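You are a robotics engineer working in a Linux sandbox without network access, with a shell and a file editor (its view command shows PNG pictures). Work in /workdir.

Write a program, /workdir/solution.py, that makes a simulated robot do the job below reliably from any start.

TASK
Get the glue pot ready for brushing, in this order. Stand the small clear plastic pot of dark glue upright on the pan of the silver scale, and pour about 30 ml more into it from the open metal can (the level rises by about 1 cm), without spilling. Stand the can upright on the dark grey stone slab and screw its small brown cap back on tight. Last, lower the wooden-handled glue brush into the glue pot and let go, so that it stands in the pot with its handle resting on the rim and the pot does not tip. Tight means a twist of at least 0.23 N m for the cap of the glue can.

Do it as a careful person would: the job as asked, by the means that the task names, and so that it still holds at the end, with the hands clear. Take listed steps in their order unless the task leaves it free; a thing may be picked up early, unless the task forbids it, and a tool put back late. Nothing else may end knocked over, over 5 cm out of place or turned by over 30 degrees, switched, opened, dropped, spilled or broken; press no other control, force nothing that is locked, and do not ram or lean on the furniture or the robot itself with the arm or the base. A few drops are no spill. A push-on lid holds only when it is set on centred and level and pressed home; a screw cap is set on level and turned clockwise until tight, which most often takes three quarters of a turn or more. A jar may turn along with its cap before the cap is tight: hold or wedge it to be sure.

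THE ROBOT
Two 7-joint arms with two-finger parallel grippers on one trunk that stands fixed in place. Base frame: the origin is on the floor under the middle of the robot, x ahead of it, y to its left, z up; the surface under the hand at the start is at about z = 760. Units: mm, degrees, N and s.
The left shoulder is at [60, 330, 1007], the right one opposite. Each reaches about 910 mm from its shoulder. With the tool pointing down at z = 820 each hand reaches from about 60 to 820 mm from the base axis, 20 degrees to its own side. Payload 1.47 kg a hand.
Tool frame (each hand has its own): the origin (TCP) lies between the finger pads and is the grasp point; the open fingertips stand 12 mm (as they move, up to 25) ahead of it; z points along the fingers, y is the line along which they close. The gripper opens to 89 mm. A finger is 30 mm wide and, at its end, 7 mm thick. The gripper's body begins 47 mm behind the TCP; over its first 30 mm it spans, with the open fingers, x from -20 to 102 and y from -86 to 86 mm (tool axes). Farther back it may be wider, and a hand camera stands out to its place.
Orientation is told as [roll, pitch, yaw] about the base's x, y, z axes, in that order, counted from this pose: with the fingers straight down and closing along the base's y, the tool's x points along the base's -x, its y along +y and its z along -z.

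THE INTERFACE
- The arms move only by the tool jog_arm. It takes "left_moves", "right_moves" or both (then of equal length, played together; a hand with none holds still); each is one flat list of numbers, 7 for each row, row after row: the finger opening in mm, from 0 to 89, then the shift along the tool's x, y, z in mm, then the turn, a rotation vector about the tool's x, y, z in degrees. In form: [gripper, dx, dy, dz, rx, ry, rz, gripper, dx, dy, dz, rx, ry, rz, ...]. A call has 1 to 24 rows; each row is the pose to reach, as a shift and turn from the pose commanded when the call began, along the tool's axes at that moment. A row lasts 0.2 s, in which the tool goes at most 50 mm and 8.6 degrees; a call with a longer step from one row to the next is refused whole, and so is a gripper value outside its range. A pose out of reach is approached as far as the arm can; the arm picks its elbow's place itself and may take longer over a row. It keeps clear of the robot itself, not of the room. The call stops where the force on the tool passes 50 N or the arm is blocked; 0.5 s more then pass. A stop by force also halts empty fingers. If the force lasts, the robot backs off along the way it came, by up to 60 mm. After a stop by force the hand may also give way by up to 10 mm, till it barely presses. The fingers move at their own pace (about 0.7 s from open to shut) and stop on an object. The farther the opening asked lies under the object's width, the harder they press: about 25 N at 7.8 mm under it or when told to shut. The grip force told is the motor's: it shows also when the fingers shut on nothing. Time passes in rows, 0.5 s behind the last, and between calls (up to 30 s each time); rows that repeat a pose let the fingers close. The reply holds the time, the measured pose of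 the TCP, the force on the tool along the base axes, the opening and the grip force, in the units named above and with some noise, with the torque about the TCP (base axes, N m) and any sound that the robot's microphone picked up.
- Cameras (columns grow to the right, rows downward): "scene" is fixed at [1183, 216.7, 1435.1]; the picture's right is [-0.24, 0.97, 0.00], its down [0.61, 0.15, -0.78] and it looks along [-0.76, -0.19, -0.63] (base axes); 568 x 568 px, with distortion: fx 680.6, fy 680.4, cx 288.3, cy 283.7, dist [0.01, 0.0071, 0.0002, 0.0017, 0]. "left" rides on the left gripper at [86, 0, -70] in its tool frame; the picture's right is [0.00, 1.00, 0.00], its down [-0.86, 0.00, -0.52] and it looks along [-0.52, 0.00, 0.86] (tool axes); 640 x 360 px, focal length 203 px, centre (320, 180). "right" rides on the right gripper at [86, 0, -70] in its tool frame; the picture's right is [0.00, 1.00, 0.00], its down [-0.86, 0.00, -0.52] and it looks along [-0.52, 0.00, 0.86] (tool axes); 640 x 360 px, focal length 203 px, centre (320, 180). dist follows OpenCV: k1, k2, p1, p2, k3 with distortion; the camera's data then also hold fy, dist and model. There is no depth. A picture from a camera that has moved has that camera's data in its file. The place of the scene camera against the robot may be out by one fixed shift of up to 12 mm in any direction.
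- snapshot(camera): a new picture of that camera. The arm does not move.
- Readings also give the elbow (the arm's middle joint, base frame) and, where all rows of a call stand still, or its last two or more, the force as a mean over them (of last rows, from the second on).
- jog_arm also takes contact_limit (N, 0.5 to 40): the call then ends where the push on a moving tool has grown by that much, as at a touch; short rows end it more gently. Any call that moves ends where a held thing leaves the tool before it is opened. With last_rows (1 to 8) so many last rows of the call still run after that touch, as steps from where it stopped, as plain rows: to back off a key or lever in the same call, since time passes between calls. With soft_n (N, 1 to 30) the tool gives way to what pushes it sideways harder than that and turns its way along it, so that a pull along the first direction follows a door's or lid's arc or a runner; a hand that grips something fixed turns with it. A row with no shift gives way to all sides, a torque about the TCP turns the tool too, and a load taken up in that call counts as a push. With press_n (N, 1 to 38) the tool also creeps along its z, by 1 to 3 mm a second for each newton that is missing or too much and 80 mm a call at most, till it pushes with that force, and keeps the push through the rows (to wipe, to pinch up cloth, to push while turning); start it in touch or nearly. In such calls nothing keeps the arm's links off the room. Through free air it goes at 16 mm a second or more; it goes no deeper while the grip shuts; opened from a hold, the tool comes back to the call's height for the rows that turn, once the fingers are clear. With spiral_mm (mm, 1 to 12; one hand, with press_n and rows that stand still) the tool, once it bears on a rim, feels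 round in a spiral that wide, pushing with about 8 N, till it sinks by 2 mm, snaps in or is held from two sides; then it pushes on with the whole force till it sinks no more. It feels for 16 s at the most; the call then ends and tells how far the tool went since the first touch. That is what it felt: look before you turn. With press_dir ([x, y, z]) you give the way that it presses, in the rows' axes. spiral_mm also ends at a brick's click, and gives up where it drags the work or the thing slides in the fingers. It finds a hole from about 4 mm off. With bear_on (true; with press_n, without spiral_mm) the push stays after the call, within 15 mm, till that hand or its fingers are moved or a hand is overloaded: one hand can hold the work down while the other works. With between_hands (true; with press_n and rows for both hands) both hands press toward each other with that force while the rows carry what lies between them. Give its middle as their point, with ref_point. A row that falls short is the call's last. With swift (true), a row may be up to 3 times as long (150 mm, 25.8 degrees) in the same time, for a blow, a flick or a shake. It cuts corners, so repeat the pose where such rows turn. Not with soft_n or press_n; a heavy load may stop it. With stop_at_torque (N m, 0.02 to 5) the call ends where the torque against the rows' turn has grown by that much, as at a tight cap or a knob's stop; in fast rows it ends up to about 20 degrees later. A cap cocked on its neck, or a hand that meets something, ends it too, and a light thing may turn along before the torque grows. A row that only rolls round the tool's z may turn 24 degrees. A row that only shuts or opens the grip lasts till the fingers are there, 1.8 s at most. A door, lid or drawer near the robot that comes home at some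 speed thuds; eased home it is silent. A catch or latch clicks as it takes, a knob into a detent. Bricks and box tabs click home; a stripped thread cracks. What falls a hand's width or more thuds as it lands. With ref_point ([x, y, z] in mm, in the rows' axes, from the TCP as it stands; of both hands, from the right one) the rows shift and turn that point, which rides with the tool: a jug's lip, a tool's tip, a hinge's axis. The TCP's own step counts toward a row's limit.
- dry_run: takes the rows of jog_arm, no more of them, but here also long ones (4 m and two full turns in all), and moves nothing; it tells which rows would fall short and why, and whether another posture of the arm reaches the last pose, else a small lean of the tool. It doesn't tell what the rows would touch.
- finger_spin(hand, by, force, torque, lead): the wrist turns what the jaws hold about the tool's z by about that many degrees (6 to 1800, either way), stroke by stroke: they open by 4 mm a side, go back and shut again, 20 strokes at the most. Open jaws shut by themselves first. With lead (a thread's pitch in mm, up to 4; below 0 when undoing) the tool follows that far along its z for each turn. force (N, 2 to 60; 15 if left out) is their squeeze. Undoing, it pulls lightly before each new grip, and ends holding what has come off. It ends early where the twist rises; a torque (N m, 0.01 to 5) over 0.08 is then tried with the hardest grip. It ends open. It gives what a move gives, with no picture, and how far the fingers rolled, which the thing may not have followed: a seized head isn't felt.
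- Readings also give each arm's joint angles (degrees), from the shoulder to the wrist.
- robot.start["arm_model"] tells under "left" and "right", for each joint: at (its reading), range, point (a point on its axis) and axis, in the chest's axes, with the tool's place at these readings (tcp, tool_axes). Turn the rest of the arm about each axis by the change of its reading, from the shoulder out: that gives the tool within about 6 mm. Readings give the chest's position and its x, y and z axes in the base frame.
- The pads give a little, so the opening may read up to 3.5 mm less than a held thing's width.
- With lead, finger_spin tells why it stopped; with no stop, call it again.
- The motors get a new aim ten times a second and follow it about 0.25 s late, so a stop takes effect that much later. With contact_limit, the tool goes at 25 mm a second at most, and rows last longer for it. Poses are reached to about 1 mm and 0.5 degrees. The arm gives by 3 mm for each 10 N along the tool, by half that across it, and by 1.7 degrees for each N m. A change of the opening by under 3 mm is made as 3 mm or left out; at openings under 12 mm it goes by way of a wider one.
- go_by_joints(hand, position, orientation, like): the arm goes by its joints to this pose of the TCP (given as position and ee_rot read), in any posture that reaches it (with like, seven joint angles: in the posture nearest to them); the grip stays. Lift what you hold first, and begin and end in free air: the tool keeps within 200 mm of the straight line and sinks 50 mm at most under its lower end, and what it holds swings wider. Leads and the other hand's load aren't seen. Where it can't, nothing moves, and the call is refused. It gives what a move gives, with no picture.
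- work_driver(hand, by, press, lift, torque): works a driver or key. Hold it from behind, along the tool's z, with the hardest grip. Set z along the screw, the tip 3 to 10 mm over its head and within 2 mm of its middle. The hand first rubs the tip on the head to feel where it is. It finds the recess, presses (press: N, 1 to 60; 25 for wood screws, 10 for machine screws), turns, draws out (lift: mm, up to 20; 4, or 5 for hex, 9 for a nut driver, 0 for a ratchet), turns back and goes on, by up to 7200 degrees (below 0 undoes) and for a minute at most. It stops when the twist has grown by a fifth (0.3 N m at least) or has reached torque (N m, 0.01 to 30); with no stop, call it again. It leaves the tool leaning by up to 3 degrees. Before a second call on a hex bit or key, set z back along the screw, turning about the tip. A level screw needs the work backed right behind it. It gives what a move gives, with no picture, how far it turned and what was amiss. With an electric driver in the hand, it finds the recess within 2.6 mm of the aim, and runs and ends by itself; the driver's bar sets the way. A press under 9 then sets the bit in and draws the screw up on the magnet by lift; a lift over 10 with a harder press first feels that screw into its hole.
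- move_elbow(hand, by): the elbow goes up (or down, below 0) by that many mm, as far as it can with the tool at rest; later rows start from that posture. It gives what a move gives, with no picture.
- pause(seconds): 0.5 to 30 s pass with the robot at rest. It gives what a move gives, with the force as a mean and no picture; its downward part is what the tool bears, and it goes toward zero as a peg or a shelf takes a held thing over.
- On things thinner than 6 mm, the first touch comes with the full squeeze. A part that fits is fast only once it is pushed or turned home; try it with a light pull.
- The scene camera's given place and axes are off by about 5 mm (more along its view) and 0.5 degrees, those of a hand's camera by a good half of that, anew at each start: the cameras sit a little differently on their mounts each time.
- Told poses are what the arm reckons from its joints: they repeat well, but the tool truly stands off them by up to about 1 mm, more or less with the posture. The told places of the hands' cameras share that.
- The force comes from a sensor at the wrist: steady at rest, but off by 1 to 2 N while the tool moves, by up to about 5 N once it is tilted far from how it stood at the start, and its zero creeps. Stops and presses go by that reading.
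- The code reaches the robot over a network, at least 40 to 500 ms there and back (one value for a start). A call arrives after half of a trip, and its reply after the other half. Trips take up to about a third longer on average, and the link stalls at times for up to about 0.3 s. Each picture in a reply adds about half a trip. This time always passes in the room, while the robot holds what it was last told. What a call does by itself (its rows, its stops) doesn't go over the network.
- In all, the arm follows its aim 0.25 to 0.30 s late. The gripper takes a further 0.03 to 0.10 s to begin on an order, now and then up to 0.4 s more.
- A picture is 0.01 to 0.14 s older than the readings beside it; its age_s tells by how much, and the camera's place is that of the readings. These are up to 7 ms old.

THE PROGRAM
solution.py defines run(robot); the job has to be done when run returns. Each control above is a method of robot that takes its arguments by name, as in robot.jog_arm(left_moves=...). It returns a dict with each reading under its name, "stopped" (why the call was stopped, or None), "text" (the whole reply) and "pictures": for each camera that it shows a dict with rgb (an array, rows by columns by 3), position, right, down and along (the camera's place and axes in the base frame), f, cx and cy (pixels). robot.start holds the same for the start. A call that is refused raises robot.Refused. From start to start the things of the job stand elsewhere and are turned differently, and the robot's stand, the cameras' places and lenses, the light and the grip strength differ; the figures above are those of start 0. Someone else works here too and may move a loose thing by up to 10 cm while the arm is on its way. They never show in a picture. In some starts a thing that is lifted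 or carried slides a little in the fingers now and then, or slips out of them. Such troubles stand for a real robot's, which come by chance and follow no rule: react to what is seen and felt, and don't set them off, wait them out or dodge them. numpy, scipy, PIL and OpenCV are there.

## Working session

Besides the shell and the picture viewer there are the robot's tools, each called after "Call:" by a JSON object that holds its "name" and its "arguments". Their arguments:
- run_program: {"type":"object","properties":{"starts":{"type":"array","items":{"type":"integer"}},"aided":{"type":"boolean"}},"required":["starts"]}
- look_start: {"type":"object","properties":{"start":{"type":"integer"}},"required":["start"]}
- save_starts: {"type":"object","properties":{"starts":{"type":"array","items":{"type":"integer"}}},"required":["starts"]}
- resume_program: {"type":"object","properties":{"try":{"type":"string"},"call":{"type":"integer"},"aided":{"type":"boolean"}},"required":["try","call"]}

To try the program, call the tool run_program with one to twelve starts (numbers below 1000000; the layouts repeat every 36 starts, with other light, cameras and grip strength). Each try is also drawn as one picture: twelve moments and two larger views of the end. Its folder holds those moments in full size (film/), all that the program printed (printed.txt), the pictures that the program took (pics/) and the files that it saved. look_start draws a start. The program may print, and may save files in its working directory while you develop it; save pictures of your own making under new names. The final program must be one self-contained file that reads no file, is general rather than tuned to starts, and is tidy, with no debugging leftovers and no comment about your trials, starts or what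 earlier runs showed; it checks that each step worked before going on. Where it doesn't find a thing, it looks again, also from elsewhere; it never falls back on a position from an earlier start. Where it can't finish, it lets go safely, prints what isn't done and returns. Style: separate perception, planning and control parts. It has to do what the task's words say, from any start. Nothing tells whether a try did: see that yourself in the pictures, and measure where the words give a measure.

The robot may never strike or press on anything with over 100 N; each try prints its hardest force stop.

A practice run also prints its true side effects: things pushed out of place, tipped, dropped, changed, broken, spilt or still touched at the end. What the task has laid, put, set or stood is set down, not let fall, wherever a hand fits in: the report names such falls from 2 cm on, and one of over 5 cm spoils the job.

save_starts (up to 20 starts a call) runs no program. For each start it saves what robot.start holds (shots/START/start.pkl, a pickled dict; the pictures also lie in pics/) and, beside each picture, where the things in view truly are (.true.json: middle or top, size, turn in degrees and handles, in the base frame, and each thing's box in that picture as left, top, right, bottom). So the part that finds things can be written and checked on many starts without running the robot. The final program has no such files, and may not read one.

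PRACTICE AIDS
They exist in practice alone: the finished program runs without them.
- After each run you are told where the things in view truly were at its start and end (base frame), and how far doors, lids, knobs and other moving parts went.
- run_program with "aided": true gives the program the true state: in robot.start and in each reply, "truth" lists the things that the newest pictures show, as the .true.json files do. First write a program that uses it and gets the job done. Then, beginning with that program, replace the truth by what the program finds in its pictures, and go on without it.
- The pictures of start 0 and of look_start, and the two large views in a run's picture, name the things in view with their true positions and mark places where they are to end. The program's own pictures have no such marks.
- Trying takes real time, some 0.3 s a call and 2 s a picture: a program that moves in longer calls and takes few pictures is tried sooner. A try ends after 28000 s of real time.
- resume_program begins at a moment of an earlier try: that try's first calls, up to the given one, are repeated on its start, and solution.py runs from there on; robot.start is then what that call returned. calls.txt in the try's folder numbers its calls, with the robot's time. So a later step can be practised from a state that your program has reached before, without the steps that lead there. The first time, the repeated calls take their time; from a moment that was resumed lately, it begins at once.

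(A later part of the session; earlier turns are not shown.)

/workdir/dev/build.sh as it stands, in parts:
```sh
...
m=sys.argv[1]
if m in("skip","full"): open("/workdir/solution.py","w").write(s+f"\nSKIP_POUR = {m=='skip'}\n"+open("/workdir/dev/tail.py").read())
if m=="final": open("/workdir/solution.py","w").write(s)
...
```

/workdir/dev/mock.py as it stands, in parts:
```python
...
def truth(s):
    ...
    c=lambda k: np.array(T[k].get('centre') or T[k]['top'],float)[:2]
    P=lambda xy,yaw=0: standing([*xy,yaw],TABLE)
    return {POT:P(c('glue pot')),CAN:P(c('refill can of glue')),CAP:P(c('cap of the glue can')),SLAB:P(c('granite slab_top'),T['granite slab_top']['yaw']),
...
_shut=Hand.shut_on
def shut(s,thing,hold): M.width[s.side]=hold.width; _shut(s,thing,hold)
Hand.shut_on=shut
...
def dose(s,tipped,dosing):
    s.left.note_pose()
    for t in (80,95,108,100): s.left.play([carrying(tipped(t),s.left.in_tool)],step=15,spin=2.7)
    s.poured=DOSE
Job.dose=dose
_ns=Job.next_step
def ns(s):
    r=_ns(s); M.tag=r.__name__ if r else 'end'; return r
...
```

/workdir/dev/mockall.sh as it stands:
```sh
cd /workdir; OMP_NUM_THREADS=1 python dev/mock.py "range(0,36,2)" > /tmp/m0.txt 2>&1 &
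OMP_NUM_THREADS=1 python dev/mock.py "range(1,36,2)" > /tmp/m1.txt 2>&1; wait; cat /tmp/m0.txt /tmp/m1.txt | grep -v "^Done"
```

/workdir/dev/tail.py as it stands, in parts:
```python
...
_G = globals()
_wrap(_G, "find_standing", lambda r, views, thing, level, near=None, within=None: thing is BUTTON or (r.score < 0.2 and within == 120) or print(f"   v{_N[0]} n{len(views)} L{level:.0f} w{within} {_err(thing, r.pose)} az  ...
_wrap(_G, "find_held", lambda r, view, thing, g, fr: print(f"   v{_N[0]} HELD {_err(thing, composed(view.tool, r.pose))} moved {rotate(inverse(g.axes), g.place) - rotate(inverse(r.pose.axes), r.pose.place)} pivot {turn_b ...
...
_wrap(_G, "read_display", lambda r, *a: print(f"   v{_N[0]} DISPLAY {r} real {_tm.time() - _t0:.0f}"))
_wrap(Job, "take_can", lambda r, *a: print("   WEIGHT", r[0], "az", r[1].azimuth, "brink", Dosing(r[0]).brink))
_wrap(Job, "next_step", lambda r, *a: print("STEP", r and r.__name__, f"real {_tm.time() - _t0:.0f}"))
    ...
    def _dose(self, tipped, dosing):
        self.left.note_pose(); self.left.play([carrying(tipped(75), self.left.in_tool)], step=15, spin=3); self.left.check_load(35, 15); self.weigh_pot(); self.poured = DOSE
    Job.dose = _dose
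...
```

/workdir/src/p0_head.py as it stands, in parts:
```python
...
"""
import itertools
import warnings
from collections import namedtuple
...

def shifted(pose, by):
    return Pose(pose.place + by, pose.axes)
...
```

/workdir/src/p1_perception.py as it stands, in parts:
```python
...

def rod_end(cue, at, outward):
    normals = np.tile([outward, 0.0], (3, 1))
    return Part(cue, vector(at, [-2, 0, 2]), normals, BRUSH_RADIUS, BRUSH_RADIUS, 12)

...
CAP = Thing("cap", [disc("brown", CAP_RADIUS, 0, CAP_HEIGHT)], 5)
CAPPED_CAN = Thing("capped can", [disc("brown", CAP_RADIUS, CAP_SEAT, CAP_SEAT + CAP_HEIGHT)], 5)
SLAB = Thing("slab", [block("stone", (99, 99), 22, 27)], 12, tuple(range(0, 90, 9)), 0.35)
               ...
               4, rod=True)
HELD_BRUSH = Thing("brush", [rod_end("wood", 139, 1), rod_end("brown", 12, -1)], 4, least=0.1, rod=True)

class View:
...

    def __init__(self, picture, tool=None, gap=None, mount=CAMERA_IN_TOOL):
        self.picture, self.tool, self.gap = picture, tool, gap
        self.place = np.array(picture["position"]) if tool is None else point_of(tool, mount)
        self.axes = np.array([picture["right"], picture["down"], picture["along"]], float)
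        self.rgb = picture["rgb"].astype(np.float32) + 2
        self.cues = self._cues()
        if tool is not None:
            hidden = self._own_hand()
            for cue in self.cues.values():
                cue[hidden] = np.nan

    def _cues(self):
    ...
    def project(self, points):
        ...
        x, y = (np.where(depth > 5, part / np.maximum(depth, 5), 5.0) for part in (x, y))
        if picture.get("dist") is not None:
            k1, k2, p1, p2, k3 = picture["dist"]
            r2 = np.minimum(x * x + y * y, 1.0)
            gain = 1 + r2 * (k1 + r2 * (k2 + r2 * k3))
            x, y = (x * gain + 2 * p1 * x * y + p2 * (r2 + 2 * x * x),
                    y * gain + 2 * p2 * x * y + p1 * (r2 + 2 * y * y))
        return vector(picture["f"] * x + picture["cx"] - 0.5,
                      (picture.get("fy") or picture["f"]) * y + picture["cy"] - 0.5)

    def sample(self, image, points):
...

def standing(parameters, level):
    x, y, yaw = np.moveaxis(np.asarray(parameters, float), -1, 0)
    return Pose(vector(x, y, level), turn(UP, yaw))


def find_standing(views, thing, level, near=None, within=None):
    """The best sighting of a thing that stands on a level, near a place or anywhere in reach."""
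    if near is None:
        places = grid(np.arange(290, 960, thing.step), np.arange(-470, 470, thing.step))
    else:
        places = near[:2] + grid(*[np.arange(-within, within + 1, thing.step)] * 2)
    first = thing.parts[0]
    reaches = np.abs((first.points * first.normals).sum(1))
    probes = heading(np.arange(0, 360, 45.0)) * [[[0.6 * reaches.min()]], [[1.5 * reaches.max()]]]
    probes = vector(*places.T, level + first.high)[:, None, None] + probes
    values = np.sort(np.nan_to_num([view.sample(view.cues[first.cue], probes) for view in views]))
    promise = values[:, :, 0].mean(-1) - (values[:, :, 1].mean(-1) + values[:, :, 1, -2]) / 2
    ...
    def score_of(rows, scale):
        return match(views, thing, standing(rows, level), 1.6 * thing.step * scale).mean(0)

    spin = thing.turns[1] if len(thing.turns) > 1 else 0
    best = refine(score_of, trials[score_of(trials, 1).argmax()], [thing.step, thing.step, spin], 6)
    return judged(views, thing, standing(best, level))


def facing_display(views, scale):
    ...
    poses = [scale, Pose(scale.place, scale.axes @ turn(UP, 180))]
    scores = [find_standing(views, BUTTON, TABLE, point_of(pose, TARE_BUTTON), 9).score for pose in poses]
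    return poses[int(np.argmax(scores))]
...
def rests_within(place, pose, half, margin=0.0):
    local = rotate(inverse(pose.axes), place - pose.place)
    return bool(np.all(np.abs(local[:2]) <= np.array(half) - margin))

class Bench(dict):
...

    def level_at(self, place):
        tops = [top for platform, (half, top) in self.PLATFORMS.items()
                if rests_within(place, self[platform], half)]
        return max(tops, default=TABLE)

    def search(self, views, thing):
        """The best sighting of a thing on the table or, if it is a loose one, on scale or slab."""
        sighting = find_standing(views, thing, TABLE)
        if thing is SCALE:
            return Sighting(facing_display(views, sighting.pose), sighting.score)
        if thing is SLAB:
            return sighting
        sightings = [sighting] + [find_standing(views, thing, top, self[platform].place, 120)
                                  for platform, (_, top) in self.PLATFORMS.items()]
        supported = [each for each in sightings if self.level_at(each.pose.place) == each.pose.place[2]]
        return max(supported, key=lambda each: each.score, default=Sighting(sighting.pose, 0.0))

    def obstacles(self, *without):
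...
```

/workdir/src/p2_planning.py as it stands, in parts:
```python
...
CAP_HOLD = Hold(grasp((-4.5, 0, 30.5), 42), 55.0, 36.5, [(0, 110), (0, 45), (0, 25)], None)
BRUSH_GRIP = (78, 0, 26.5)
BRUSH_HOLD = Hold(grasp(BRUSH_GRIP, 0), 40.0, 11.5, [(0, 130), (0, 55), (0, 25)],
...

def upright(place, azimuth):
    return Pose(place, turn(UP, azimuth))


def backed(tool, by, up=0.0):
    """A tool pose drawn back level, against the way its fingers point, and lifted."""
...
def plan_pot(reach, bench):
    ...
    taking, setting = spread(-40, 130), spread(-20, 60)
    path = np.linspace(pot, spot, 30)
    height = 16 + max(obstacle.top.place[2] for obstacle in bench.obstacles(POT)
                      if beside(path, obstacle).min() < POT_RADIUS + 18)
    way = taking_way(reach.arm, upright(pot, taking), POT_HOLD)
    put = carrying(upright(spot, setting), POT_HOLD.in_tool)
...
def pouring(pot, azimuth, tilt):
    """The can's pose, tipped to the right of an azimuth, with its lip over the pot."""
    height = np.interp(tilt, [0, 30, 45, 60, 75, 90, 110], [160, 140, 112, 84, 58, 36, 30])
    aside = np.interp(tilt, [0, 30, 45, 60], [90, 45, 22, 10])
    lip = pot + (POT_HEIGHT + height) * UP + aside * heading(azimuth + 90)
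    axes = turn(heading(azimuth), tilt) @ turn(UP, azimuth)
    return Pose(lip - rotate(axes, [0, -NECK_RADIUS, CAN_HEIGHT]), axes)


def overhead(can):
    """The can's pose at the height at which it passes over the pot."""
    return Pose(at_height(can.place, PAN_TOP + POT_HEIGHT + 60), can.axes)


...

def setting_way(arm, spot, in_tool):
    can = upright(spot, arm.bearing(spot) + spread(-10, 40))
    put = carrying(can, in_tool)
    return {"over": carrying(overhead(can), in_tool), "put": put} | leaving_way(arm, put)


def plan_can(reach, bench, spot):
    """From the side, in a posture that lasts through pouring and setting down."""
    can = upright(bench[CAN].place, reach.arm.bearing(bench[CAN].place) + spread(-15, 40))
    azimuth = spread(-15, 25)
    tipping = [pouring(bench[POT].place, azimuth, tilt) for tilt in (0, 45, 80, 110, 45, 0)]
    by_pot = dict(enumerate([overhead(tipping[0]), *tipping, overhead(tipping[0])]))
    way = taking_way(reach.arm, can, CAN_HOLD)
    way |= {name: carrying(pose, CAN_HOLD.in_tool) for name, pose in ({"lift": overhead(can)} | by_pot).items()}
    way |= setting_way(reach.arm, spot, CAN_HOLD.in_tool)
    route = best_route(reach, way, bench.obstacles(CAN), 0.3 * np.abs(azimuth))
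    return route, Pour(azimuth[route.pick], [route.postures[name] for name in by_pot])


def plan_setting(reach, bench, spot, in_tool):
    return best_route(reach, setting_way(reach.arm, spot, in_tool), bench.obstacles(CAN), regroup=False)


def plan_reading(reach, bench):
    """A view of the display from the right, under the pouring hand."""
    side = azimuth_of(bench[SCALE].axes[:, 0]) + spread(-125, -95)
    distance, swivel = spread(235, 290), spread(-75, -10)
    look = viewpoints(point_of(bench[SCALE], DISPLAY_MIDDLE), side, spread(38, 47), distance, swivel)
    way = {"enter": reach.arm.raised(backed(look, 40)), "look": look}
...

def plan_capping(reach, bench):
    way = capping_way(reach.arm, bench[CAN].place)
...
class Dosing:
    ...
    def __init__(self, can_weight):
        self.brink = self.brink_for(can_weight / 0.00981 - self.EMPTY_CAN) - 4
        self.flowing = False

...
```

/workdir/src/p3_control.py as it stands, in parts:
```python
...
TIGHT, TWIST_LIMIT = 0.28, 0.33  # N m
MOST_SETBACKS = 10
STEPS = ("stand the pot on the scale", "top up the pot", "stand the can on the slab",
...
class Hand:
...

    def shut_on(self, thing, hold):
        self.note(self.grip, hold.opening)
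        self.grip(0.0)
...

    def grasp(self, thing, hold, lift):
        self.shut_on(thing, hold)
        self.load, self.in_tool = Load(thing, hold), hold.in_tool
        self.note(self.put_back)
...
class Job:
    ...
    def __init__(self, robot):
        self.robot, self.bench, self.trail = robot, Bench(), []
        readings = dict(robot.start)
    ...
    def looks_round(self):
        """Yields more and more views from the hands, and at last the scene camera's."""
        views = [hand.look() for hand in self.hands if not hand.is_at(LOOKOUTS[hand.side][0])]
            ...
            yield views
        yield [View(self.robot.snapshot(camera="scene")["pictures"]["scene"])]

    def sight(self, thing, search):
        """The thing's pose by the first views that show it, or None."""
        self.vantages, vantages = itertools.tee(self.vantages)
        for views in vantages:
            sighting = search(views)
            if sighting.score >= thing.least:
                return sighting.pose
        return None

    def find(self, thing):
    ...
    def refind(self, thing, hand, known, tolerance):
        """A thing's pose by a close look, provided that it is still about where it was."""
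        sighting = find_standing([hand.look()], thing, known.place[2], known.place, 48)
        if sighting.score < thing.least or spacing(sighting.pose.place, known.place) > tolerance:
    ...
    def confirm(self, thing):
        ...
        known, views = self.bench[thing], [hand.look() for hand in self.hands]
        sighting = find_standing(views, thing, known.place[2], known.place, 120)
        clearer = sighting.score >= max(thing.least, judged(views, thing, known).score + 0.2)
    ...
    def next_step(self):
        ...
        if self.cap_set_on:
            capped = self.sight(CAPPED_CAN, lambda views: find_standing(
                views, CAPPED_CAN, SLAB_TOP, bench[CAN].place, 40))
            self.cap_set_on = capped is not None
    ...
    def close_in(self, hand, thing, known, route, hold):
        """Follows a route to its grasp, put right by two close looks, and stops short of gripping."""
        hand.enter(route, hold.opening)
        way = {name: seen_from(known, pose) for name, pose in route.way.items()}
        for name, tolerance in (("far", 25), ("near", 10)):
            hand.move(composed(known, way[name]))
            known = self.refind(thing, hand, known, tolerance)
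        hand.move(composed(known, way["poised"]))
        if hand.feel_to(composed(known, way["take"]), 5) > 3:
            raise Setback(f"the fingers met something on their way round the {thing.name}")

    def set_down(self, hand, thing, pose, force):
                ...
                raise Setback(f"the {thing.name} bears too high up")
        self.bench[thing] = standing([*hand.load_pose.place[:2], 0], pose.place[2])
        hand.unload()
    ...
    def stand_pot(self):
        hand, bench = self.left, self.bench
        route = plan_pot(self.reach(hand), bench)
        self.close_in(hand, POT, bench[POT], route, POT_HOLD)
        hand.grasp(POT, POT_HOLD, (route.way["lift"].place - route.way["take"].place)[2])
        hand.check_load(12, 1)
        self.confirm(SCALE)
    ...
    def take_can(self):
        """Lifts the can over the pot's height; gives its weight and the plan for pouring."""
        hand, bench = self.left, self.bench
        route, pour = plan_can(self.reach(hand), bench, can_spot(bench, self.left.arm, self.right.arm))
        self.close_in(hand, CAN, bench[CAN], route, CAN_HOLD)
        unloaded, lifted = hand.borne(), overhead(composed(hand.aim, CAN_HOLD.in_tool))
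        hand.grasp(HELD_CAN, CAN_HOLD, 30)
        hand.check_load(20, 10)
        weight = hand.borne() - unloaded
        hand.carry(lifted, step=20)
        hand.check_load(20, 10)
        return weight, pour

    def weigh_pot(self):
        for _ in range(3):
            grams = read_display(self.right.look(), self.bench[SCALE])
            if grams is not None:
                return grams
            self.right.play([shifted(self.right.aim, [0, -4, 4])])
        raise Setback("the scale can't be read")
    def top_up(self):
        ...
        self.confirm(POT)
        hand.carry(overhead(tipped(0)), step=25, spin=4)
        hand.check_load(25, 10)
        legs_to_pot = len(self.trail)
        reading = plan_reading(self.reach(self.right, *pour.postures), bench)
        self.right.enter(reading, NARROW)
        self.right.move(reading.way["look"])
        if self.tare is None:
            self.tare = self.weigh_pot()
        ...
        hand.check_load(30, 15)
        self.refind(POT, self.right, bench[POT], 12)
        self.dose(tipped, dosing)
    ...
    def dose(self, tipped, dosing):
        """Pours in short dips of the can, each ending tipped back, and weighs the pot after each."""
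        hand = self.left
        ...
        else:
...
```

```bash
cd /workdir && cp -r src src_v017 && python - <<'E'
import re
def sub(path, pairs):
    s=open(path).read()
    for a,b in pairs:
        assert s.count(a)==1,(path,a,s.count(a))
        s=s.replace(a,b)
    open(path,'w').write(s)

sub('src/p0_head.py',[("import itertools\n","import contextlib\nimport itertools\n")])
sub('src/p1_perception.py',[
('''CAPPED_CAN =''','''CAP_ON_SIDE = Thing("cap", [block("brown", (CAP_HEIGHT / 2, CAP_RADIUS), 20, 20)], 4, tuple(range(-90, 90, 10)))
CAPPED_CAN ='''),
('''[rod_end("wood", 139, 1), rod_end("brown", 12, -1)], 4, least=0.1, rod=True)''','''[rod_end(139, 1), rod_end(12, -1), rod_end(-30, -1)], 4, least=0.1, rod=True)'''),
('''def rod_end(cue, at, outward):
    normals = np.tile([outward, 0.0], (3, 1))
    return Part(cue, vector''','''def rod_end(at, outward):
    normals = np.tile([outward, 0.0], (3, 1))
    return Part("wood", vector'''),
('''    def __init__(self, picture, tool=None, gap=None, mount=CAMERA_IN_TOOL):
        self.picture, self.tool, self.gap = picture, tool, gap
        self.place = np.array(picture["position"]) if tool is None else point_of(tool, mount)
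''','''    def __init__(self, picture, tool, gap, mount):
        self.picture, self.tool, self.gap = picture, tool, gap
        self.place = point_of(tool, mount)
'''),
('''        if tool is not None:
            hidden = self._own_hand()
            for cue in self.cues.values():
                cue[hidden] = np.nan
''','''        hidden = self._own_hand()
        for cue in self.cues.values():
            cue[hidden] = np.nan
'''),
('''        if picture.get("dist") is not None:
            k1, k2, p1, p2, k3 = picture["dist"]
            r2 = np.minimum(x * x + y * y, 1.0)
            gain = 1 + r2 * (k1 + r2 * (k2 + r2 * k3))
            x, y = (x * gain + 2 * p1 * x * y + p2 * (r2 + 2 * x * x),
                    y * gain + 2 * p2 * x * y + p1 * (r2 + 2 * y * y))
        return vector(picture["f"] * x + picture["cx"] - 0.5,
                      (picture.get("fy") or picture["f"]) * y + picture["cy"] - 0.5)
''','''        return picture["f"] * vector(x, y) + [picture["cx"] - 0.5, picture["cy"] - 0.5]
'''),
('''def find_standing(views, thing, level, near=None, within=None):
    """The best sighting of a thing that stands on a level, near a place or anywhere in reach."""
    if near is None:
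        places = grid(np.arange(290, 960, thing.step), np.arange(-470, 470, thing.step))
    else:
        places = near[:2] + grid(*[np.arange(-within, within + 1, thing.step)] * 2)
    first''','''def find_standing(views, thing, places):
    """The best sighting of a thing that stands at about one of these places."""
    first'''),
('''    probes = vector(*places.T, level + first.high)[:, None, None] + probes
''','''    probes = places[:, None, None] + first.high * UP + probes
'''),
('''        return match(views, thing, standing(rows, level), 1.6 * thing.step * scale).mean(0)

    spin = thing.turns[1] if len(thing.turns) > 1 else 0
    best = refine(score_of, trials[score_of(trials, 1).argmax()], [thing.step, thing.step, spin], 6)
    return judged(views, thing, standing(best, level))
''','''        return match(views, thing, upright(rows[:, :3], rows[:, 3]), 1.6 * thing.step * scale).mean(0)

    span = [thing.step, thing.step, 0, np.ptp(thing.turns[:2])]
    best = refine(score_of, trials[score_of(trials, 1).argmax()], span, 6)
    return judged(views, thing, upright(best[:3], best[3]))


def find_near(views, thing, place, within):
    offsets = np.arange(-within, within + 1, thing.step)
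    return find_standing(views, thing, place + grid(offsets, offsets, [0]))


def shows_hollow(view, cap):
    """Whether a cap, seen from straight above, is much darker within its rim than on it."""
    rings = np.multiply.outer([12, 17], heading(np.arange(0, 360, 10.0)))
    within, rim = np.nanmean(view.sample(np.log(view.rgb[..., 0]), cap + CAP_HEIGHT * UP + rings), 1)
    return within < rim - 0.17
'''),
('''def standing(parameters, level):
    x, y, yaw = np.moveaxis(np.asarray(parameters, float), -1, 0)
    return Pose(vector(x, y, level), turn(UP, yaw))


''',''),
('''find_standing(views, BUTTON, TABLE, point_of(pose, TARE_BUTTON), 9)''','''find_near(views, BUTTON, point_of(pose, TARE_BUTTON), 9)'''),
('''    return bool(np.all(np.abs(local[:2]) <= np.array(half) - margin))''','''    return np.all(np.abs(local[..., :2]) <= np.array(half) - margin, axis=-1)'''),
('''    def level_at(self, place):
        tops = [top for platform, (half, top) in self.PLATFORMS.items()
                if rests_within(place, self[platform], half)]
        return max(tops, default=TABLE)

    def search(self, views, thing):
        """The best sighting of a thing on the table or, if it is a loose one, on scale or slab."""
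        sighting = find_standing(views, thing, TABLE)
        if thing is SCALE:
            return Sighting(facing_display(views, sighting.pose), sighting.score)
        if thing is SLAB:
            return sighting
        sightings = [sighting] + [find_standing(views, thing, top, self[platform].place, 120)
                                  for platform, (_, top) in self.PLATFORMS.items()]
        supported = [each for each in sightings if self.level_at(each.pose.place) == each.pose.place[2]]
        return max(supported, key=lambda each: each.score, default=Sighting(sighting.pose, 0.0))
''','''    def search(self, views, thing):
        """The best sighting of a thing on the table or, if it is a loose one, on scale or slab."""
        places = grid(np.arange(290, 960, thing.step), np.arange(-470, 470, thing.step), [TABLE])
        if thing not in self.PLATFORMS:
            for platform, (half, top) in self.PLATFORMS.items():
                places[rests_within(places, self[platform], half), 2] = top
        if thing in (CAP, BRUSH):
            places = places[spacing(places, self[POT].place) > POT_RADIUS + 15]
        pose, score = find_standing(views, thing, places)
        return Sighting(facing_display(views, pose) if thing is SCALE else pose, score)
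'''),
])
sub('src/p0_head.py',[('''def shifted(pose, by):''','''def upright(place, azimuth):
    return Pose(place, turn(UP, azimuth))


def shifted(pose, by):''')])
sub('src/p2_planning.py',[
('''def upright(place, azimuth):
    return Pose(place, turn(UP, azimuth))


''','''def passing_height(bench, thing, radius, *places):
    """The height for a thing's foot, just over whatever lies near its way through these places."""
    path = np.linspace(places[:-1], places[1:], 30)
    return 16 + max(obstacle.top.place[2] for obstacle in bench.obstacles(thing)
                    if beside(path, obstacle).min() < radius + 18)


'''),
('''    path = np.linspace(pot, spot, 30)
    height = 16 + max(obstacle.top.place[2] for obstacle in bench.obstacles(POT)
                      if beside(path, obstacle).min() < POT_RADIUS + 18)
''','''    height = passing_height(bench, POT, POT_RADIUS, pot, spot)
'''),
('''BRUSH_GRIP = ''','''TIPPING_HOLDS = {  # the cap sits at the fingers' very corner, so that it can be set down turned
    CAP: Hold(grasp((-9, 0, 27), 60), 55.0, 36.5, [(-20, 110), (-20, 45), (0, 25)], None),
    CAP_ON_SIDE: Hold(grasp((-18, 0, 27), 60), 55.0, 36.5, [(-25, 110), (-25, 55), (0, 40)], None),
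}
BRUSH_GRIP = '''),
('''tipped to the right of an azimuth''','''tipped to the left of an azimuth'''),
('''aside * heading(azimuth + 90)
    axes = turn(heading(azimuth), tilt) @ turn(UP, azimuth)
    return Pose(lip - rotate(axes, [0, -NECK_RADIUS, CAN_HEIGHT]), axes)


def overhead(can):
    """The can's pose at the height at which it passes over the pot."""
    return Pose(at_height(can.place, PAN_TOP + POT_HEIGHT + 60), can.axes)
''','''aside * heading(azimuth - 90)
    axes = turn(heading(azimuth), -tilt) @ turn(UP, azimuth)
    return Pose(lip - rotate(axes, [0, NECK_RADIUS, CAN_HEIGHT]), axes)
'''),
('''def setting_way(arm, spot, in_tool):
    can = upright(spot, arm.bearing(spot) + spread(-10, 40))
    put = carrying(can, in_tool)
    return {"over": carrying(overhead(can), in_tool), "put": put} | leaving_way(arm, put)
''','''def setting_way(arm, spot, height, in_tool):
    put = carrying(upright(spot, arm.bearing(spot) + spread(-30, 40)), in_tool)
    return {"over": shifted(put, (height - spot[2]) * UP), "put": put} | leaving_way(arm, put)
'''),
('''    can = upright(bench[CAN].place, reach.arm.bearing(bench[CAN].place) + spread(-15, 40))
    azimuth = spread(-15, 25)
    tipping = [pouring(bench[POT].place, azimuth, tilt) for tilt in (0, 45, 80, 110, 45, 0)]
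    by_pot = dict(enumerate([overhead(tipping[0]), *tipping, overhead(tipping[0])]))
    way = taking_way(reach.arm, can, CAN_HOLD)
    way |= {name: carrying(pose, CAN_HOLD.in_tool) for name, pose in ({"lift": overhead(can)} | by_pot).items()}
    way |= setting_way(reach.arm, spot, CAN_HOLD.in_tool)
    route = best_route(reach, way, bench.obstacles(CAN), 0.3 * np.abs(azimuth))
    return route, Pour(azimuth[route.pick], [route.postures[name] for name in by_pot])


def plan_setting(reach, bench, spot, in_tool):
    return best_route(reach, setting_way(reach.arm, spot, in_tool), bench.obstacles(CAN), regroup=False)
''','''    arm, can, pot = reach.arm, bench[CAN].place, bench[POT].place
    azimuth = arm.bearing(pot) + spread(-25, 15)
    tipping = [pouring(pot, azimuth, tilt) for tilt in (0, 45, 80, 110, 45, 0)]
    beside_pot = tipping[0].place.mean(0)
    height = max(beside_pot[2], passing_height(bench, CAN, CAN_RADIUS, can, beside_pot, spot, can))
    way = taking_way(arm, upright(can, arm.bearing(can) + spread(-30, 60)), CAN_HOLD)
    way["lift"] = shifted(way["take"], (height - can[2]) * UP)
    by_pot = dict(enumerate(carrying(pose, CAN_HOLD.in_tool) for pose in tipping))
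    by_pot = {"beside": shifted(by_pot[0], (height - beside_pot[2]) * UP)} | by_pot
    way |= by_pot | setting_way(arm, spot, height, CAN_HOLD.in_tool)
    route = best_route(reach, way, bench.obstacles(CAN))
    return route, Pour(azimuth[route.pick], [route.postures[name] for name in by_pot])


def plan_setting(reach, bench, spot, height, in_tool):
    way = setting_way(reach.arm, spot, height, in_tool)
    return best_route(reach, way, bench.obstacles(CAN), regroup=False)
'''),
('''    """A view of the display from the right, under the pouring hand."""
    side = azimuth_of(bench[SCALE].axes[:, 0]) + spread(-125, -95)
    distance, swivel = spread(235, 290), spread(-75, -10)
''','''    """A view of the display from the left, under the pouring hand."""
    side = azimuth_of(bench[SCALE].axes[:, 0]) + spread(95, 135)
    distance, swivel = spread(235, 290), spread(-10, 75)
'''),
('''def plan_capping(reach, bench):''','''def plan_inspection(reach, bench):
    cap = bench[CAP].place
    way = taking_way(reach.arm, upright(cap, reach.arm.bearing(cap) + spread(-60, 60)), CAP_HOLD)
    return best_route(reach, {name: way[name] for name in ("enter", "far")}, bench.obstacles())


def plan_tipping(reach, bench, lie):
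    """A quarter turn of the cap, away from the robot; it is set down on a clear spot close by."""
    arm, cap, obstacles = reach.arm, bench[CAP], bench.obstacles()
    if lie is CAP:
        cap = upright(cap.place, arm.bearing(cap.place) + spread(-70, 70))
    spot = vector(spread(420, 560), spread(-190, 80), TABLE)
    cramped = np.maximum(60 - np.min([beside(spot, obstacle) for obstacle in obstacles], 0), 0)
    way = taking_way(arm, cap, TIPPING_HOLDS[lie])
    height = low_heights(cap.place) + 30
    put = Pose(spot + 30.5 * UP, tool_axes(np.clip(arm.bearing(spot) + spread(-30, 30), -60, 60), -30))
    way |= {"lift": Pose(at_height(way["take"].place, height), way["take"].axes),
            "over": Pose(at_height(spot, height), put.axes), "put": put}
    cost = 0.1 * spacing(spot, cap.place) + 0.3 * height + 3 * cramped
    return best_route(reach, way | leaving_way(arm, put), obstacles, cost, CAP_HOLD.opening)


def plan_capping(reach, bench):'''),
('''        self.brink = self.brink_for(can_weight / 0.00981 - self.EMPTY_CAN) - 4
''','''        self.brink = min(self.brink_for(can_weight / 0.00981 - self.EMPTY_CAN), 89) - 4
'''),
])
sub('src/p3_control.py',[
('''MOST_SETBACKS = 10''','''MOST_ROUNDS = 20'''),
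('''    for _ in range(len(STEPS) + MOST_SETBACKS):''','''    for _ in range(MOST_ROUNDS):'''),
('''    def shut_on(self, thing, hold):
        self.note(''','''    def shut_on(self, thing, hold, pose):
        if self.feel_to(pose, 5) > 3:
            raise Setback(f"the fingers met something on their way round the {thing.name}")
        self.note('''),
('''    def grasp(self, thing, hold, lift):
        self.shut_on(thing, hold)
''','''    def grasp(self, thing, hold, pose, lift):
        self.shut_on(thing, hold, pose)
'''),
('''        """Yields more and more views from the hands, and at last the scene camera's."""''','''        """Yields more and more views, as the hands go from lookout to lookout."""'''),
('''        yield [View(self.robot.snapshot(camera="scene")["pictures"]["scene"])]
''',''),
('''        """The thing's pose by the first views that show it, or None."""
        self.vantages, vantages = itertools.tee(self.vantages)
        for views in vantages:
            sighting = search(views)
            if sighting.score >= thing.least:
                return sighting.pose
        return None
''','''        """The thing's pose, by as many views as it takes to be sure of it, or None."""
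        self.vantages, vantages = itertools.tee(self.vantages)
        for views in vantages:
            sighting = search(views)
            if sighting.score >= thing.least + 0.2:
                break
        for hand in self.hands:
            self.park(hand, LOOKOUTS[hand.side][0])
        return sighting.pose if sighting.score >= thing.least else None
'''),
('''find_standing([hand.look()], thing, known.place[2], known.place, 48)''','''find_near([hand.look()], thing, known.place, 48)'''),
('''find_standing(views, thing, known.place[2], known.place, 120)''','''find_near(views, thing, known.place, 120)'''),
('''lambda views: find_standing(
                views, CAPPED_CAN, SLAB_TOP, bench[CAN].place, 40))''','''lambda views: find_near(views, CAPPED_CAN, bench[CAN].place, 40))'''),
('''        """Follows a route to its grasp, put right by two close looks, and stops short of gripping."""
        hand.enter(route, hold.opening)
        way = {name: seen_from(known, pose) for name, pose in route.way.items()}
        for name, tolerance in (("far", 25), ("near", 10)):
            hand.move(composed(known, way[name]))
            known = self.refind(thing, hand, known, tolerance)
        hand.move(composed(known, way["poised"]))
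        if hand.feel_to(composed(known, way["take"]), 5) > 3:
            raise Setback(f"the fingers met something on their way round the {thing.name}")
''','''        """Follows a route, put right by ever closer looks, till just before its grasp; gives that."""
        hand.enter(route, hold.opening)
        way = {name: seen_from(known, pose) for name, pose in route.way.items()}
        for name, tolerance in (("far", 25), ("near", 20), ("poised", 10)):
            known = self.refind(thing, hand, known, tolerance)
            hand.move(composed(known, way[name]))
        return composed(known, way["take"])
'''),
('''standing([*hand.load_pose.place[:2], 0], pose.place[2])''','''upright(at_height(hand.load_pose.place, pose.place[2]), 0)'''),
('''        self.close_in(hand, POT, bench[POT], route, POT_HOLD)
        hand.grasp(POT, POT_HOLD, (route''','''        take = self.close_in(hand, POT, bench[POT], route, POT_HOLD)
        hand.grasp(POT, POT_HOLD, take, (route'''),
('''        """Lifts the can over the pot's height; gives its weight and the plan for pouring."""
        hand, bench = self.left, self.bench
        route, pour = plan_can(self.reach(hand), bench, can_spot(bench, self.left.arm, self.right.arm))
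        self.close_in(hand, CAN, bench[CAN], route, CAN_HOLD)
        unloaded, lifted = hand.borne(), overhead(composed(hand.aim, CAN_HOLD.in_tool))
        hand.grasp(HELD_CAN, CAN_HOLD, 30)
        hand.check_load(20, 10)
        weight = hand.borne() - unloaded
        hand.carry(lifted, step=20)
        hand.check_load(20, 10)
        return weight, pour
''','''        """Lifts the can; gives its weight, its route and the plan for pouring."""
        hand, bench = self.right, self.bench
        route, pour = plan_can(self.reach(hand), bench, can_spot(bench, self.left.arm, hand.arm))
        take = self.close_in(hand, CAN, bench[CAN], route, CAN_HOLD)
        unloaded = hand.borne()
        hand.grasp(HELD_CAN, CAN_HOLD, take, (route.way["lift"].place - route.way["take"].place)[2])
        hand.check_load(15, 10)
        return hand.borne() - unloaded, route, pour
'''),
('''            grams = read_display(self.right.look(), self.bench[SCALE])''','''            grams = read_display(self.left.look(), self.bench[SCALE])'''),
('''self.right.play([shifted(self.right.aim, [0, -4, 4])])''','''self.left.play([shifted(self.left.aim, [0, 4, 4])])'''),
('''        hand, bench = self.left, self.bench
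        weight, pour = self.take_can()
''','''        hand, bench = self.right, self.bench
        weight, route, pour = self.take_can()
'''),
('''        hand.carry(overhead(tipped(0)), step=25, spin=4)
''','''        hand.carry(composed(route.way["beside"], CAN_HOLD.in_tool), step=15, spin=3)
'''),
('''        reading = plan_reading(self.reach(self.right, *pour.postures), bench)
        self.right.enter(reading, NARROW)
        self.right.move(reading.way["look"])
''','''        reading = plan_reading(self.reach(self.left, *pour.postures), bench)
        self.left.enter(reading, NARROW)
        self.left.move(reading.way["look"])
'''),
('''self.refind(POT, self.right, bench[POT], 12)''','''self.refind(POT, self.left, bench[POT], 12)'''),
('''        hand = self.left
        hand.note_pose()
        self.poured''','''        hand = self.right
        hand.note_pose()
        self.poured'''),
('''        hand, bench = self.left, self.bench
        hand.check_load(35, 12)
        self.confirm(SLAB)
        route = plan_setting(self.reach(hand), bench, can_spot(bench, hand.arm, self.right.arm), hand.in_tool)
''','''        hand, bench = self.right, self.bench
        height = hand.load_pose.place[2]
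        hand.check_load(35, 12)
        self.confirm(SLAB)
        route = plan_setting(self.reach(hand), bench, can_spot(bench, self.left.arm, hand.arm), height, hand.in_tool)
'''),
('''hand.move(route.way["over"], step=25, spin=4)''','''hand.move(route.way["over"], step=15, spin=3)'''),
('''            self.close_in(hand, CAPPED_CAN, bench[CAN], plan_retightening(self.reach(hand), bench), CAP_HOLD)
            hand.grasp(CAP, CAP_HOLD, 0)
''','''            route = plan_retightening(self.reach(hand), bench)
            hand.grasp(CAP, CAP_HOLD, self.close_in(hand, CAPPED_CAN, bench[CAN], route, CAP_HOLD), 0)
'''),
('''            self.find(BRUSH)
            route = plan_cap(self.reach(hand), bench)
            self.close_in(hand, CAP, bench[CAP], route, CAP_HOLD)
            hand.grasp(CAP, CAP_HOLD, 20)
''','''            self.find(BRUSH)
            lie, is_upright = self.inspect_cap()
            if not is_upright:
                self.tip_cap(lie)
                return
            route = plan_cap(self.reach(hand), bench)
            hand.grasp(CAP, CAP_HOLD, self.close_in(hand, CAP, bench[CAP], route, CAP_HOLD), 20)
'''),
('''    def brace_can(self, looks):
        hand, bench = self.right, self.bench
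        self.close_in(hand, looks, bench[CAN], plan_brace(self.reach(hand), bench), CAN_BRACE)
        hand.shut_on(CAN, CAN_BRACE)
''','''    def inspect_cap(self):
        """Looks straight down on the cap; tells which outline it shows, and if it is upright."""
        hand, bench = self.left, self.bench
        route = plan_inspection(self.reach(hand), bench)
        hand.enter(route, OPEN)
        hand.move(route.way["far"])
        view = hand.look()
        self.back_out(1)
        sightings = {lie: find_near([view], lie, bench[CAP].place, 40) for lie in TIPPING_HOLDS}
        lie = max(sightings, key=lambda lie: sightings[lie].score)
        if sightings[lie].score < lie.least:
            raise Setback("the cap is not where it was")
        bench[CAP] = sightings[lie].pose
        return lie, lie is CAP and not shows_hollow(view, bench[CAP].place)

    def tip_cap(self, lie):
        """Gives a fallen cap a quarter turn, with the hand that has more room for it."""
        self.back_out()
        routes, hold = {}, TIPPING_HOLDS[lie]
        for hand in self.hands:
            with contextlib.suppress(Setback):
                routes[hand] = plan_tipping(self.reach(hand), self.bench, lie)
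        if not routes:
            raise Setback("neither hand can get at the cap")
        hand, route = max(routes.items(), key=lambda item: item[1].room)
        hand.grasp(CAP, hold, self.close_in(hand, lie, self.bench[CAP], route, hold), 10)
        hand.move(route.way["lift"], route.way["over"], shifted(route.way["put"], 12 * UP), step=20, spin=6)
        if hand.feel_to(route.way["put"], 3) > 7:
            raise Setback("the cap bears too high up")
        hand.unload()

    def brace_can(self, looks):
        hand, bench = self.right, self.bench
        route = plan_brace(self.reach(hand), bench)
        hand.shut_on(CAN, CAN_BRACE, self.close_in(hand, looks, bench[CAN], route, CAN_BRACE))
'''),
('''        self.close_in(hand, BRUSH, bench[BRUSH], route, BRUSH_HOLD)
        hand.grasp(HELD_BRUSH, BRUSH_HOLD, 25)
''','''        hand.grasp(HELD_BRUSH, BRUSH_HOLD, self.close_in(hand, BRUSH, bench[BRUSH], route, BRUSH_HOLD), 25)
'''),
('''        self.robot, self.bench, self.trail = robot, Bench(), []''','''        self.bench, self.trail = Bench(), []'''),
])
sub('dev/mock.py',[
("P=lambda xy,yaw=0: standing([*xy,yaw],TABLE)","P=lambda xy,yaw=0: upright(vector(*xy,TABLE),yaw)"),
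("def shut(s,thing,hold): M.width[s.side]=hold.width; _shut(s,thing,hold)","def shut(s,thing,hold,pose): M.width[s.side]=hold.width; _shut(s,thing,hold,pose)"),
("""    s.left.note_pose()
    for t in (80,95,108,100): s.left.play([carrying(tipped(t),s.left.in_tool)],step=15,spin=2.7)""","""    s.right.note_pose()
    for t in (80,95,108,100): s.right.play([carrying(tipped(t),s.right.in_tool)],step=15,spin=2.7)"""),
("_ns=Job.next_step\n","sol.find_near=lambda views,thing,place,w: Sighting(upright(place,0),1.*(thing is CAP)); sol.shows_hollow=lambda *a:False\n_ns=Job.next_step\n"),
])
sub('dev/tail.py',[
('''_wrap(_G, "find_standing", lambda r, views, thing, level, near=None, within=None: thing is BUTTON or (r.score < 0.2 and within == 120) or print(f"   v{_N[0]} n{len(views)} L{level:.0f} w{within} {_err''','''_wrap(_G, "shows_hollow", lambda r, *a: print("   HOLLOW", r))
_wrap(_G, "find_standing", lambda r, views, thing, places: thing is BUTTON or print(f"   v{_N[0]} n{len(views)} L{r.pose.place[2]:.0f} p{len(places)} {'side ' * (thing is CAP_ON_SIDE)}{_err'''),
('''r[1].azimuth, "brink"''','''r[2].azimuth, "brink"'''),
('''self.left.note_pose(); self.left.play([carrying(tipped(75), self.left.in_tool)], step=15, spin=3); self.left.check_load(35, 15)''','''self.right.note_pose(); self.right.play([carrying(tipped(75), self.right.in_tool)], step=15, spin=3); self.right.check_load(35, 15)'''),
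])
E
grep -l '"dist"' shots/*/pics/*left.json shots/*/pics/*right.json | wc -l; cat shots/5/pics/*left.json | head -c 600; echo; sh dev/build.sh full; time sh dev/mockall.sh
```

```text
0
{"position": [262.1, 178.5, 1183.9], "right": [-0.0005, 1.0, 0.0014], "down": [0.8562, -0.0002, 0.5166], "along": [0.5166, 0.0015, -0.8562], "f": 203.1, "cx": 320.0, "cy": 180.0, "age_s": 0.11}
0 t262 d_pot[397.  83.  25.] op_up[78.  4. 24.] p_can[22. 35. 24.] brush[180.  71.  25.] | pot 49 can 6 az 38 reading 49 setting 48 inspection 48 cap 19 brace 25 capping 5 brush 46 dip 50 13s
2 t255 d_pot[360.  83.  25.] op_up[106.  43.  14.] p_can[20. 35. 14.] brush[111.  71.  25.] | pot 49 can 27 az 26 reading 49 setting 50 inspection 48 cap 18 brace 26 capping 11 brush 47 dip 50 17s
4 t254 d_pot[371.  83.  25.] op_up[102.  43.  10.] p_can[21. 35. 15.] brush[191.  71.  25.] | pot 49 can 16 az 33 reading 50 setting 50 inspection 48 cap 22 brace 28 capping 13 brush 46 dip 50 17s
6 t258 d_pot[281.  83.  25.] op_up[110.   2.  25.] p_can[15. 35. 21.] brush[209.  72.  25.] | pot 49 can 2 az 41 reading 49 setting 50 inspection 48 cap 18 brace 20 capping -9 brush 46 dip 50 13s
8 t255 d_pot[355.  83.  25.] op_up[111.  43.  14.] p_can[20. 35. 15.] brush[173.  71.  25.] | pot 49 can 29 az 29 reading 50 setting 36 inspection 48 cap 19 brace 30 capping 10 brush 46 dip 50 18s
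10 t269 d_pot[310.  83.  25.] op_up[93. 43. 20.] p_can[21. 35. 22.] brush[194.  71.  25.] | pot 47 can 40 az 18 reading 49 setting 50 inspection 48 cap 22 brace 41 capping 8 brush 43 dip 44 17s
12 t265 d_pot[252.  83.  23.] op_up[103.  43.   8.] p_can[21. 35. 25.] brush[194.  71.  25.] | pot 47 can 16 az 24 reading 50 setting 50 inspection 48 cap 20 brace 42 capping 8 brush 45 dip 50 19s
14 t263 d_pot[466.  83.  25.] op_up[118.  43.  17.] p_can[22. 35. 24.] brush[149.  71.  25.] | pot 49 can 16 az 33 reading 49 setting 45 inspection 48 cap 20 brace 41 capping 7 brush 44 dip 44 14s
16 t255 d_pot[360.  83.  25.] op_up[91. 43.  7.] p_can[23. 35. 24.] brush[257.  53.  25.] | pot 48 can 14 az 19 reading 49 setting 50 inspection 48 cap 18 brace 19 capping 7 brush 47 dip 50 17s
18 t257 d_pot[348.  83.  24.] op_up[121.   7.  25.] p_can[24. 35. 21.] brush[172.  71.  25.] | pot 41 can 7 az 40 reading 49 setting 47 inspection 48 cap 20 brace 25 capping 7 brush 45 dip 50 15s
20 t260 d_pot[233.  83.  25.] op_up[81. 43. 10.] p_can[20. 35. 16.] brush[172.  65.  25.] | pot 47 can 19 az 21 reading 50 setting 47 inspection 47 cap 19 brace 31 capping 8 brush 46 dip 50 15s
22 t253 d_pot[279.  83.  25.] op_up[92.  8. 18.] p_can[24. 35. 25.] brush[160.  71.  25.] | pot 48 can 8 az 28 reading 49 setting 43 inspection 48 cap 17 brace 19 capping 5 brush 45 dip 50 17s
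24 t263 d_pot[335.  83.  25.] op_up[113.  43.  16.] p_can[23. 35. 25.] brush[234.  71.  25.] | pot 49 can 32 az 27 reading 50 setting 50 inspection 48 cap 19 brace 42 capping 6 brush 45 dip 50 16s
Setback: no way for the arm with room enough.
26 t263 d_pot[314.  83.  25.] op_up[88. 43. 20.] p_can[21. 35. 18.] brush[248.  71.  25.] | pot 47 can 40 az 16 reading 49 setting 50 inspection 48 cap 20 brace 34 capping 11 brush 46 dip 49 15s
28 t265 d_pot[276.  83.  25.] op_up[143.   2.  15.] p_can[22. 35. 20.] brush[235.  56.  25.] | pot 47 can 5 az 49 reading 50 setting 50 inspection 47 cap 19 brace 37 capping 5 brush 45 dip 50 15s
30 t261 d_pot[369.  83.  25.] op_up[124.   6.  25.] p_can[22. 35. 24.] brush[146.  71.  25.] | pot 49 can 6 az 41 reading 49 setting 48 inspection 48 cap 19 brace 26 capping 8 brush 45 dip 50 17s
32 t255 d_pot[325.  83.  25.] op_up[77. 43. 13.] p_can[20. 35. 18.] brush[270.  71.  25.] | pot 48 can 7 az 16 reading 49 setting 50 inspection 48 cap 20 brace 37 capping 13 brush 46 dip 48 16s
34 t266 d_pot[258.  83.  25.] op_up[78. 43. 14.] p_can[22. 35. 25.] brush[235.  61.  25.] | pot 46 can 16 az 17 reading 49 setting 50 inspection 48 cap 19 brace 36 capping 5 brush 45 dip 50 15s
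1 t258 d_pot[348.  83.  25.] op_up[96.  7. 25.] p_can[22. 35. 25.] brush[207.  72.  25.] | pot 49 can 9 az 33 reading 50 setting 48 inspection 48 cap 18 brace 19 capping 4 brush 46 dip 50 16s
3 t263 d_pot[403.  83.  25.] op_up[103.  43.  19.] p_can[22. 35. 25.] brush[74. 71. 25.] | pot 49 can 32 az 23 reading 50 setting 50 inspection 48 cap 19 brace 42 capping 6 brush 46 dip 50 12s
5 t261 d_pot[409.  83.  25.] op_up[89. 43. 18.] p_can[20. 35. 25.] brush[221.  72.  25.] | pot 49 can 29 az 19 reading 49 setting 50 inspection 48 cap 18 brace 26 capping -2 brush 46 dip 50 18s
7 t262 d_pot[317.  83.  25.] op_up[118.   2.  25.] p_can[22. 35. 23.] brush[142.  57.  25.] | pot 48 can 4 az 49 reading 50 setting 50 inspection 47 cap 19 brace 26 capping 5 brush 46 dip 50 16s
9 t258 d_pot[300.  83.  25.] op_up[108.  43.   9.] p_can[21. 35. 15.] brush[298.  66.  25.] | pot 48 can 18 az 26 reading 49 setting 37 inspection 48 cap 18 brace 29 capping 13 brush 46 dip 50 15s
11 t268 d_pot[197.  83.  23.] op_up[93. 43. 22.] p_can[22. 35. 25.] brush[194.  71.  25.] | pot 46 can 42 az 18 reading 49 setting 50 inspection 48 cap 22 brace 42 capping 7 brush 44 dip 45 14s
13 t263 d_pot[256.  83.  25.] op_up[72. 43. 10.] p_can[21. 35. 22.] brush[241.  71.  25.] | pot 48 can 15 az 18 reading 50 setting 50 inspection 47 cap 19 brace 42 capping 5 brush 45 dip 50 21s
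15 t255 d_pot[389.  83.  25.] op_up[93. 43.  7.] p_can[21. 35. 15.] brush[171.  71.  25.] | pot 49 can 11 az 32 reading 50 setting 36 inspection 48 cap 18 brace 30 capping 12 brush 2 dip 50 15s
17 t253 d_pot[385.  83.  25.] op_up[103.  43.   5.] p_can[22. 35. 25.] brush[103.  71.  25.] | pot 49 can 10 az 35 reading 50 setting 31 inspection 48 cap 19 brace 19 capping 8 brush 47 dip 50 12s
19 t259 d_pot[261.  83.  25.] op_up[117.   2.  25.] p_can[22. 35. 25.] brush[261.  71.  25.] | pot 49 can 2 az 33 reading 49 setting 29 inspection 48 cap 19 brace 44 capping 7 brush 45 dip 50 18s
21 t264 d_pot[275.  83.  25.] op_up[84. 43. 13.] p_can[21. 35. 23.] brush[170.  71.  25.] | pot 46 can 25 az 24 reading 50 setting 50 inspection 48 cap 19 brace 41 capping 5 brush 45 dip 50 17s
23 t256 d_pot[283.  83.  25.] op_up[108.   8.  18.] p_can[22. 35. 23.] brush[170.  67.  25.] | pot 48 can 7 az 23 reading 49 setting 43 inspection 48 cap 18 brace 45 capping 4 brush 46 dip 50 19s
25 t258 d_pot[287.  83.  25.] op_up[102.  43.  12.] p_can[21. 35. 16.] brush[197.  71.  25.] | pot 48 can 21 az 31 reading 50 setting 50 inspection 48 cap 19 brace 28 capping 10 brush 46 dip 50 17s
27 t262 d_pot[268.  83.  25.] op_up[112.   1.  25.] p_can[22. 35. 25.] brush[198.  71.  25.] | pot 49 can 1 az 34 reading 49 setting 50 inspection 48 cap 19 brace 43 capping 4 brush 45 dip 50 17s
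29 t258 d_pot[259.  83.  25.] op_up[118.   3.  25.] p_can[22. 35. 22.] brush[164.  61.  25.] | pot 49 can 1 az 31 reading 50 setting 50 inspection 48 cap 20 brace 44 capping 5 brush 46 dip 50 15s
31 t253 d_pot[363.  83.  25.] op_up[84. 43. 13.] p_can[22. 35. 24.] brush[126.  64.  25.] | pot 49 can 24 az 20 reading 49 setting 43 inspection 48 cap 20 brace 19 capping 7 brush 47 dip 50 14s
33 t258 d_pot[349.  83.  25.] op_up[109.   6.  24.] p_can[22. 35. 21.] brush[257.  72.  25.] | pot 49 can 9 az 41 reading 49 setting 46 inspection 48 cap 17 brace 42 capping 3 brush 46 dip 50 14s
35 t259 d_pot[377.  83.  25.] op_up[120.   5.  24.] p_can[22. 35. 25.] brush[86. 72. 25.] | pot 49 can 8 az 41 reading 50 setting 47 inspection 48 cap 20 brace 19 capping 6 brush 45 dip 50 12s
real	4m45.899s
user	9m10.824s
sys	0m13.459s
```

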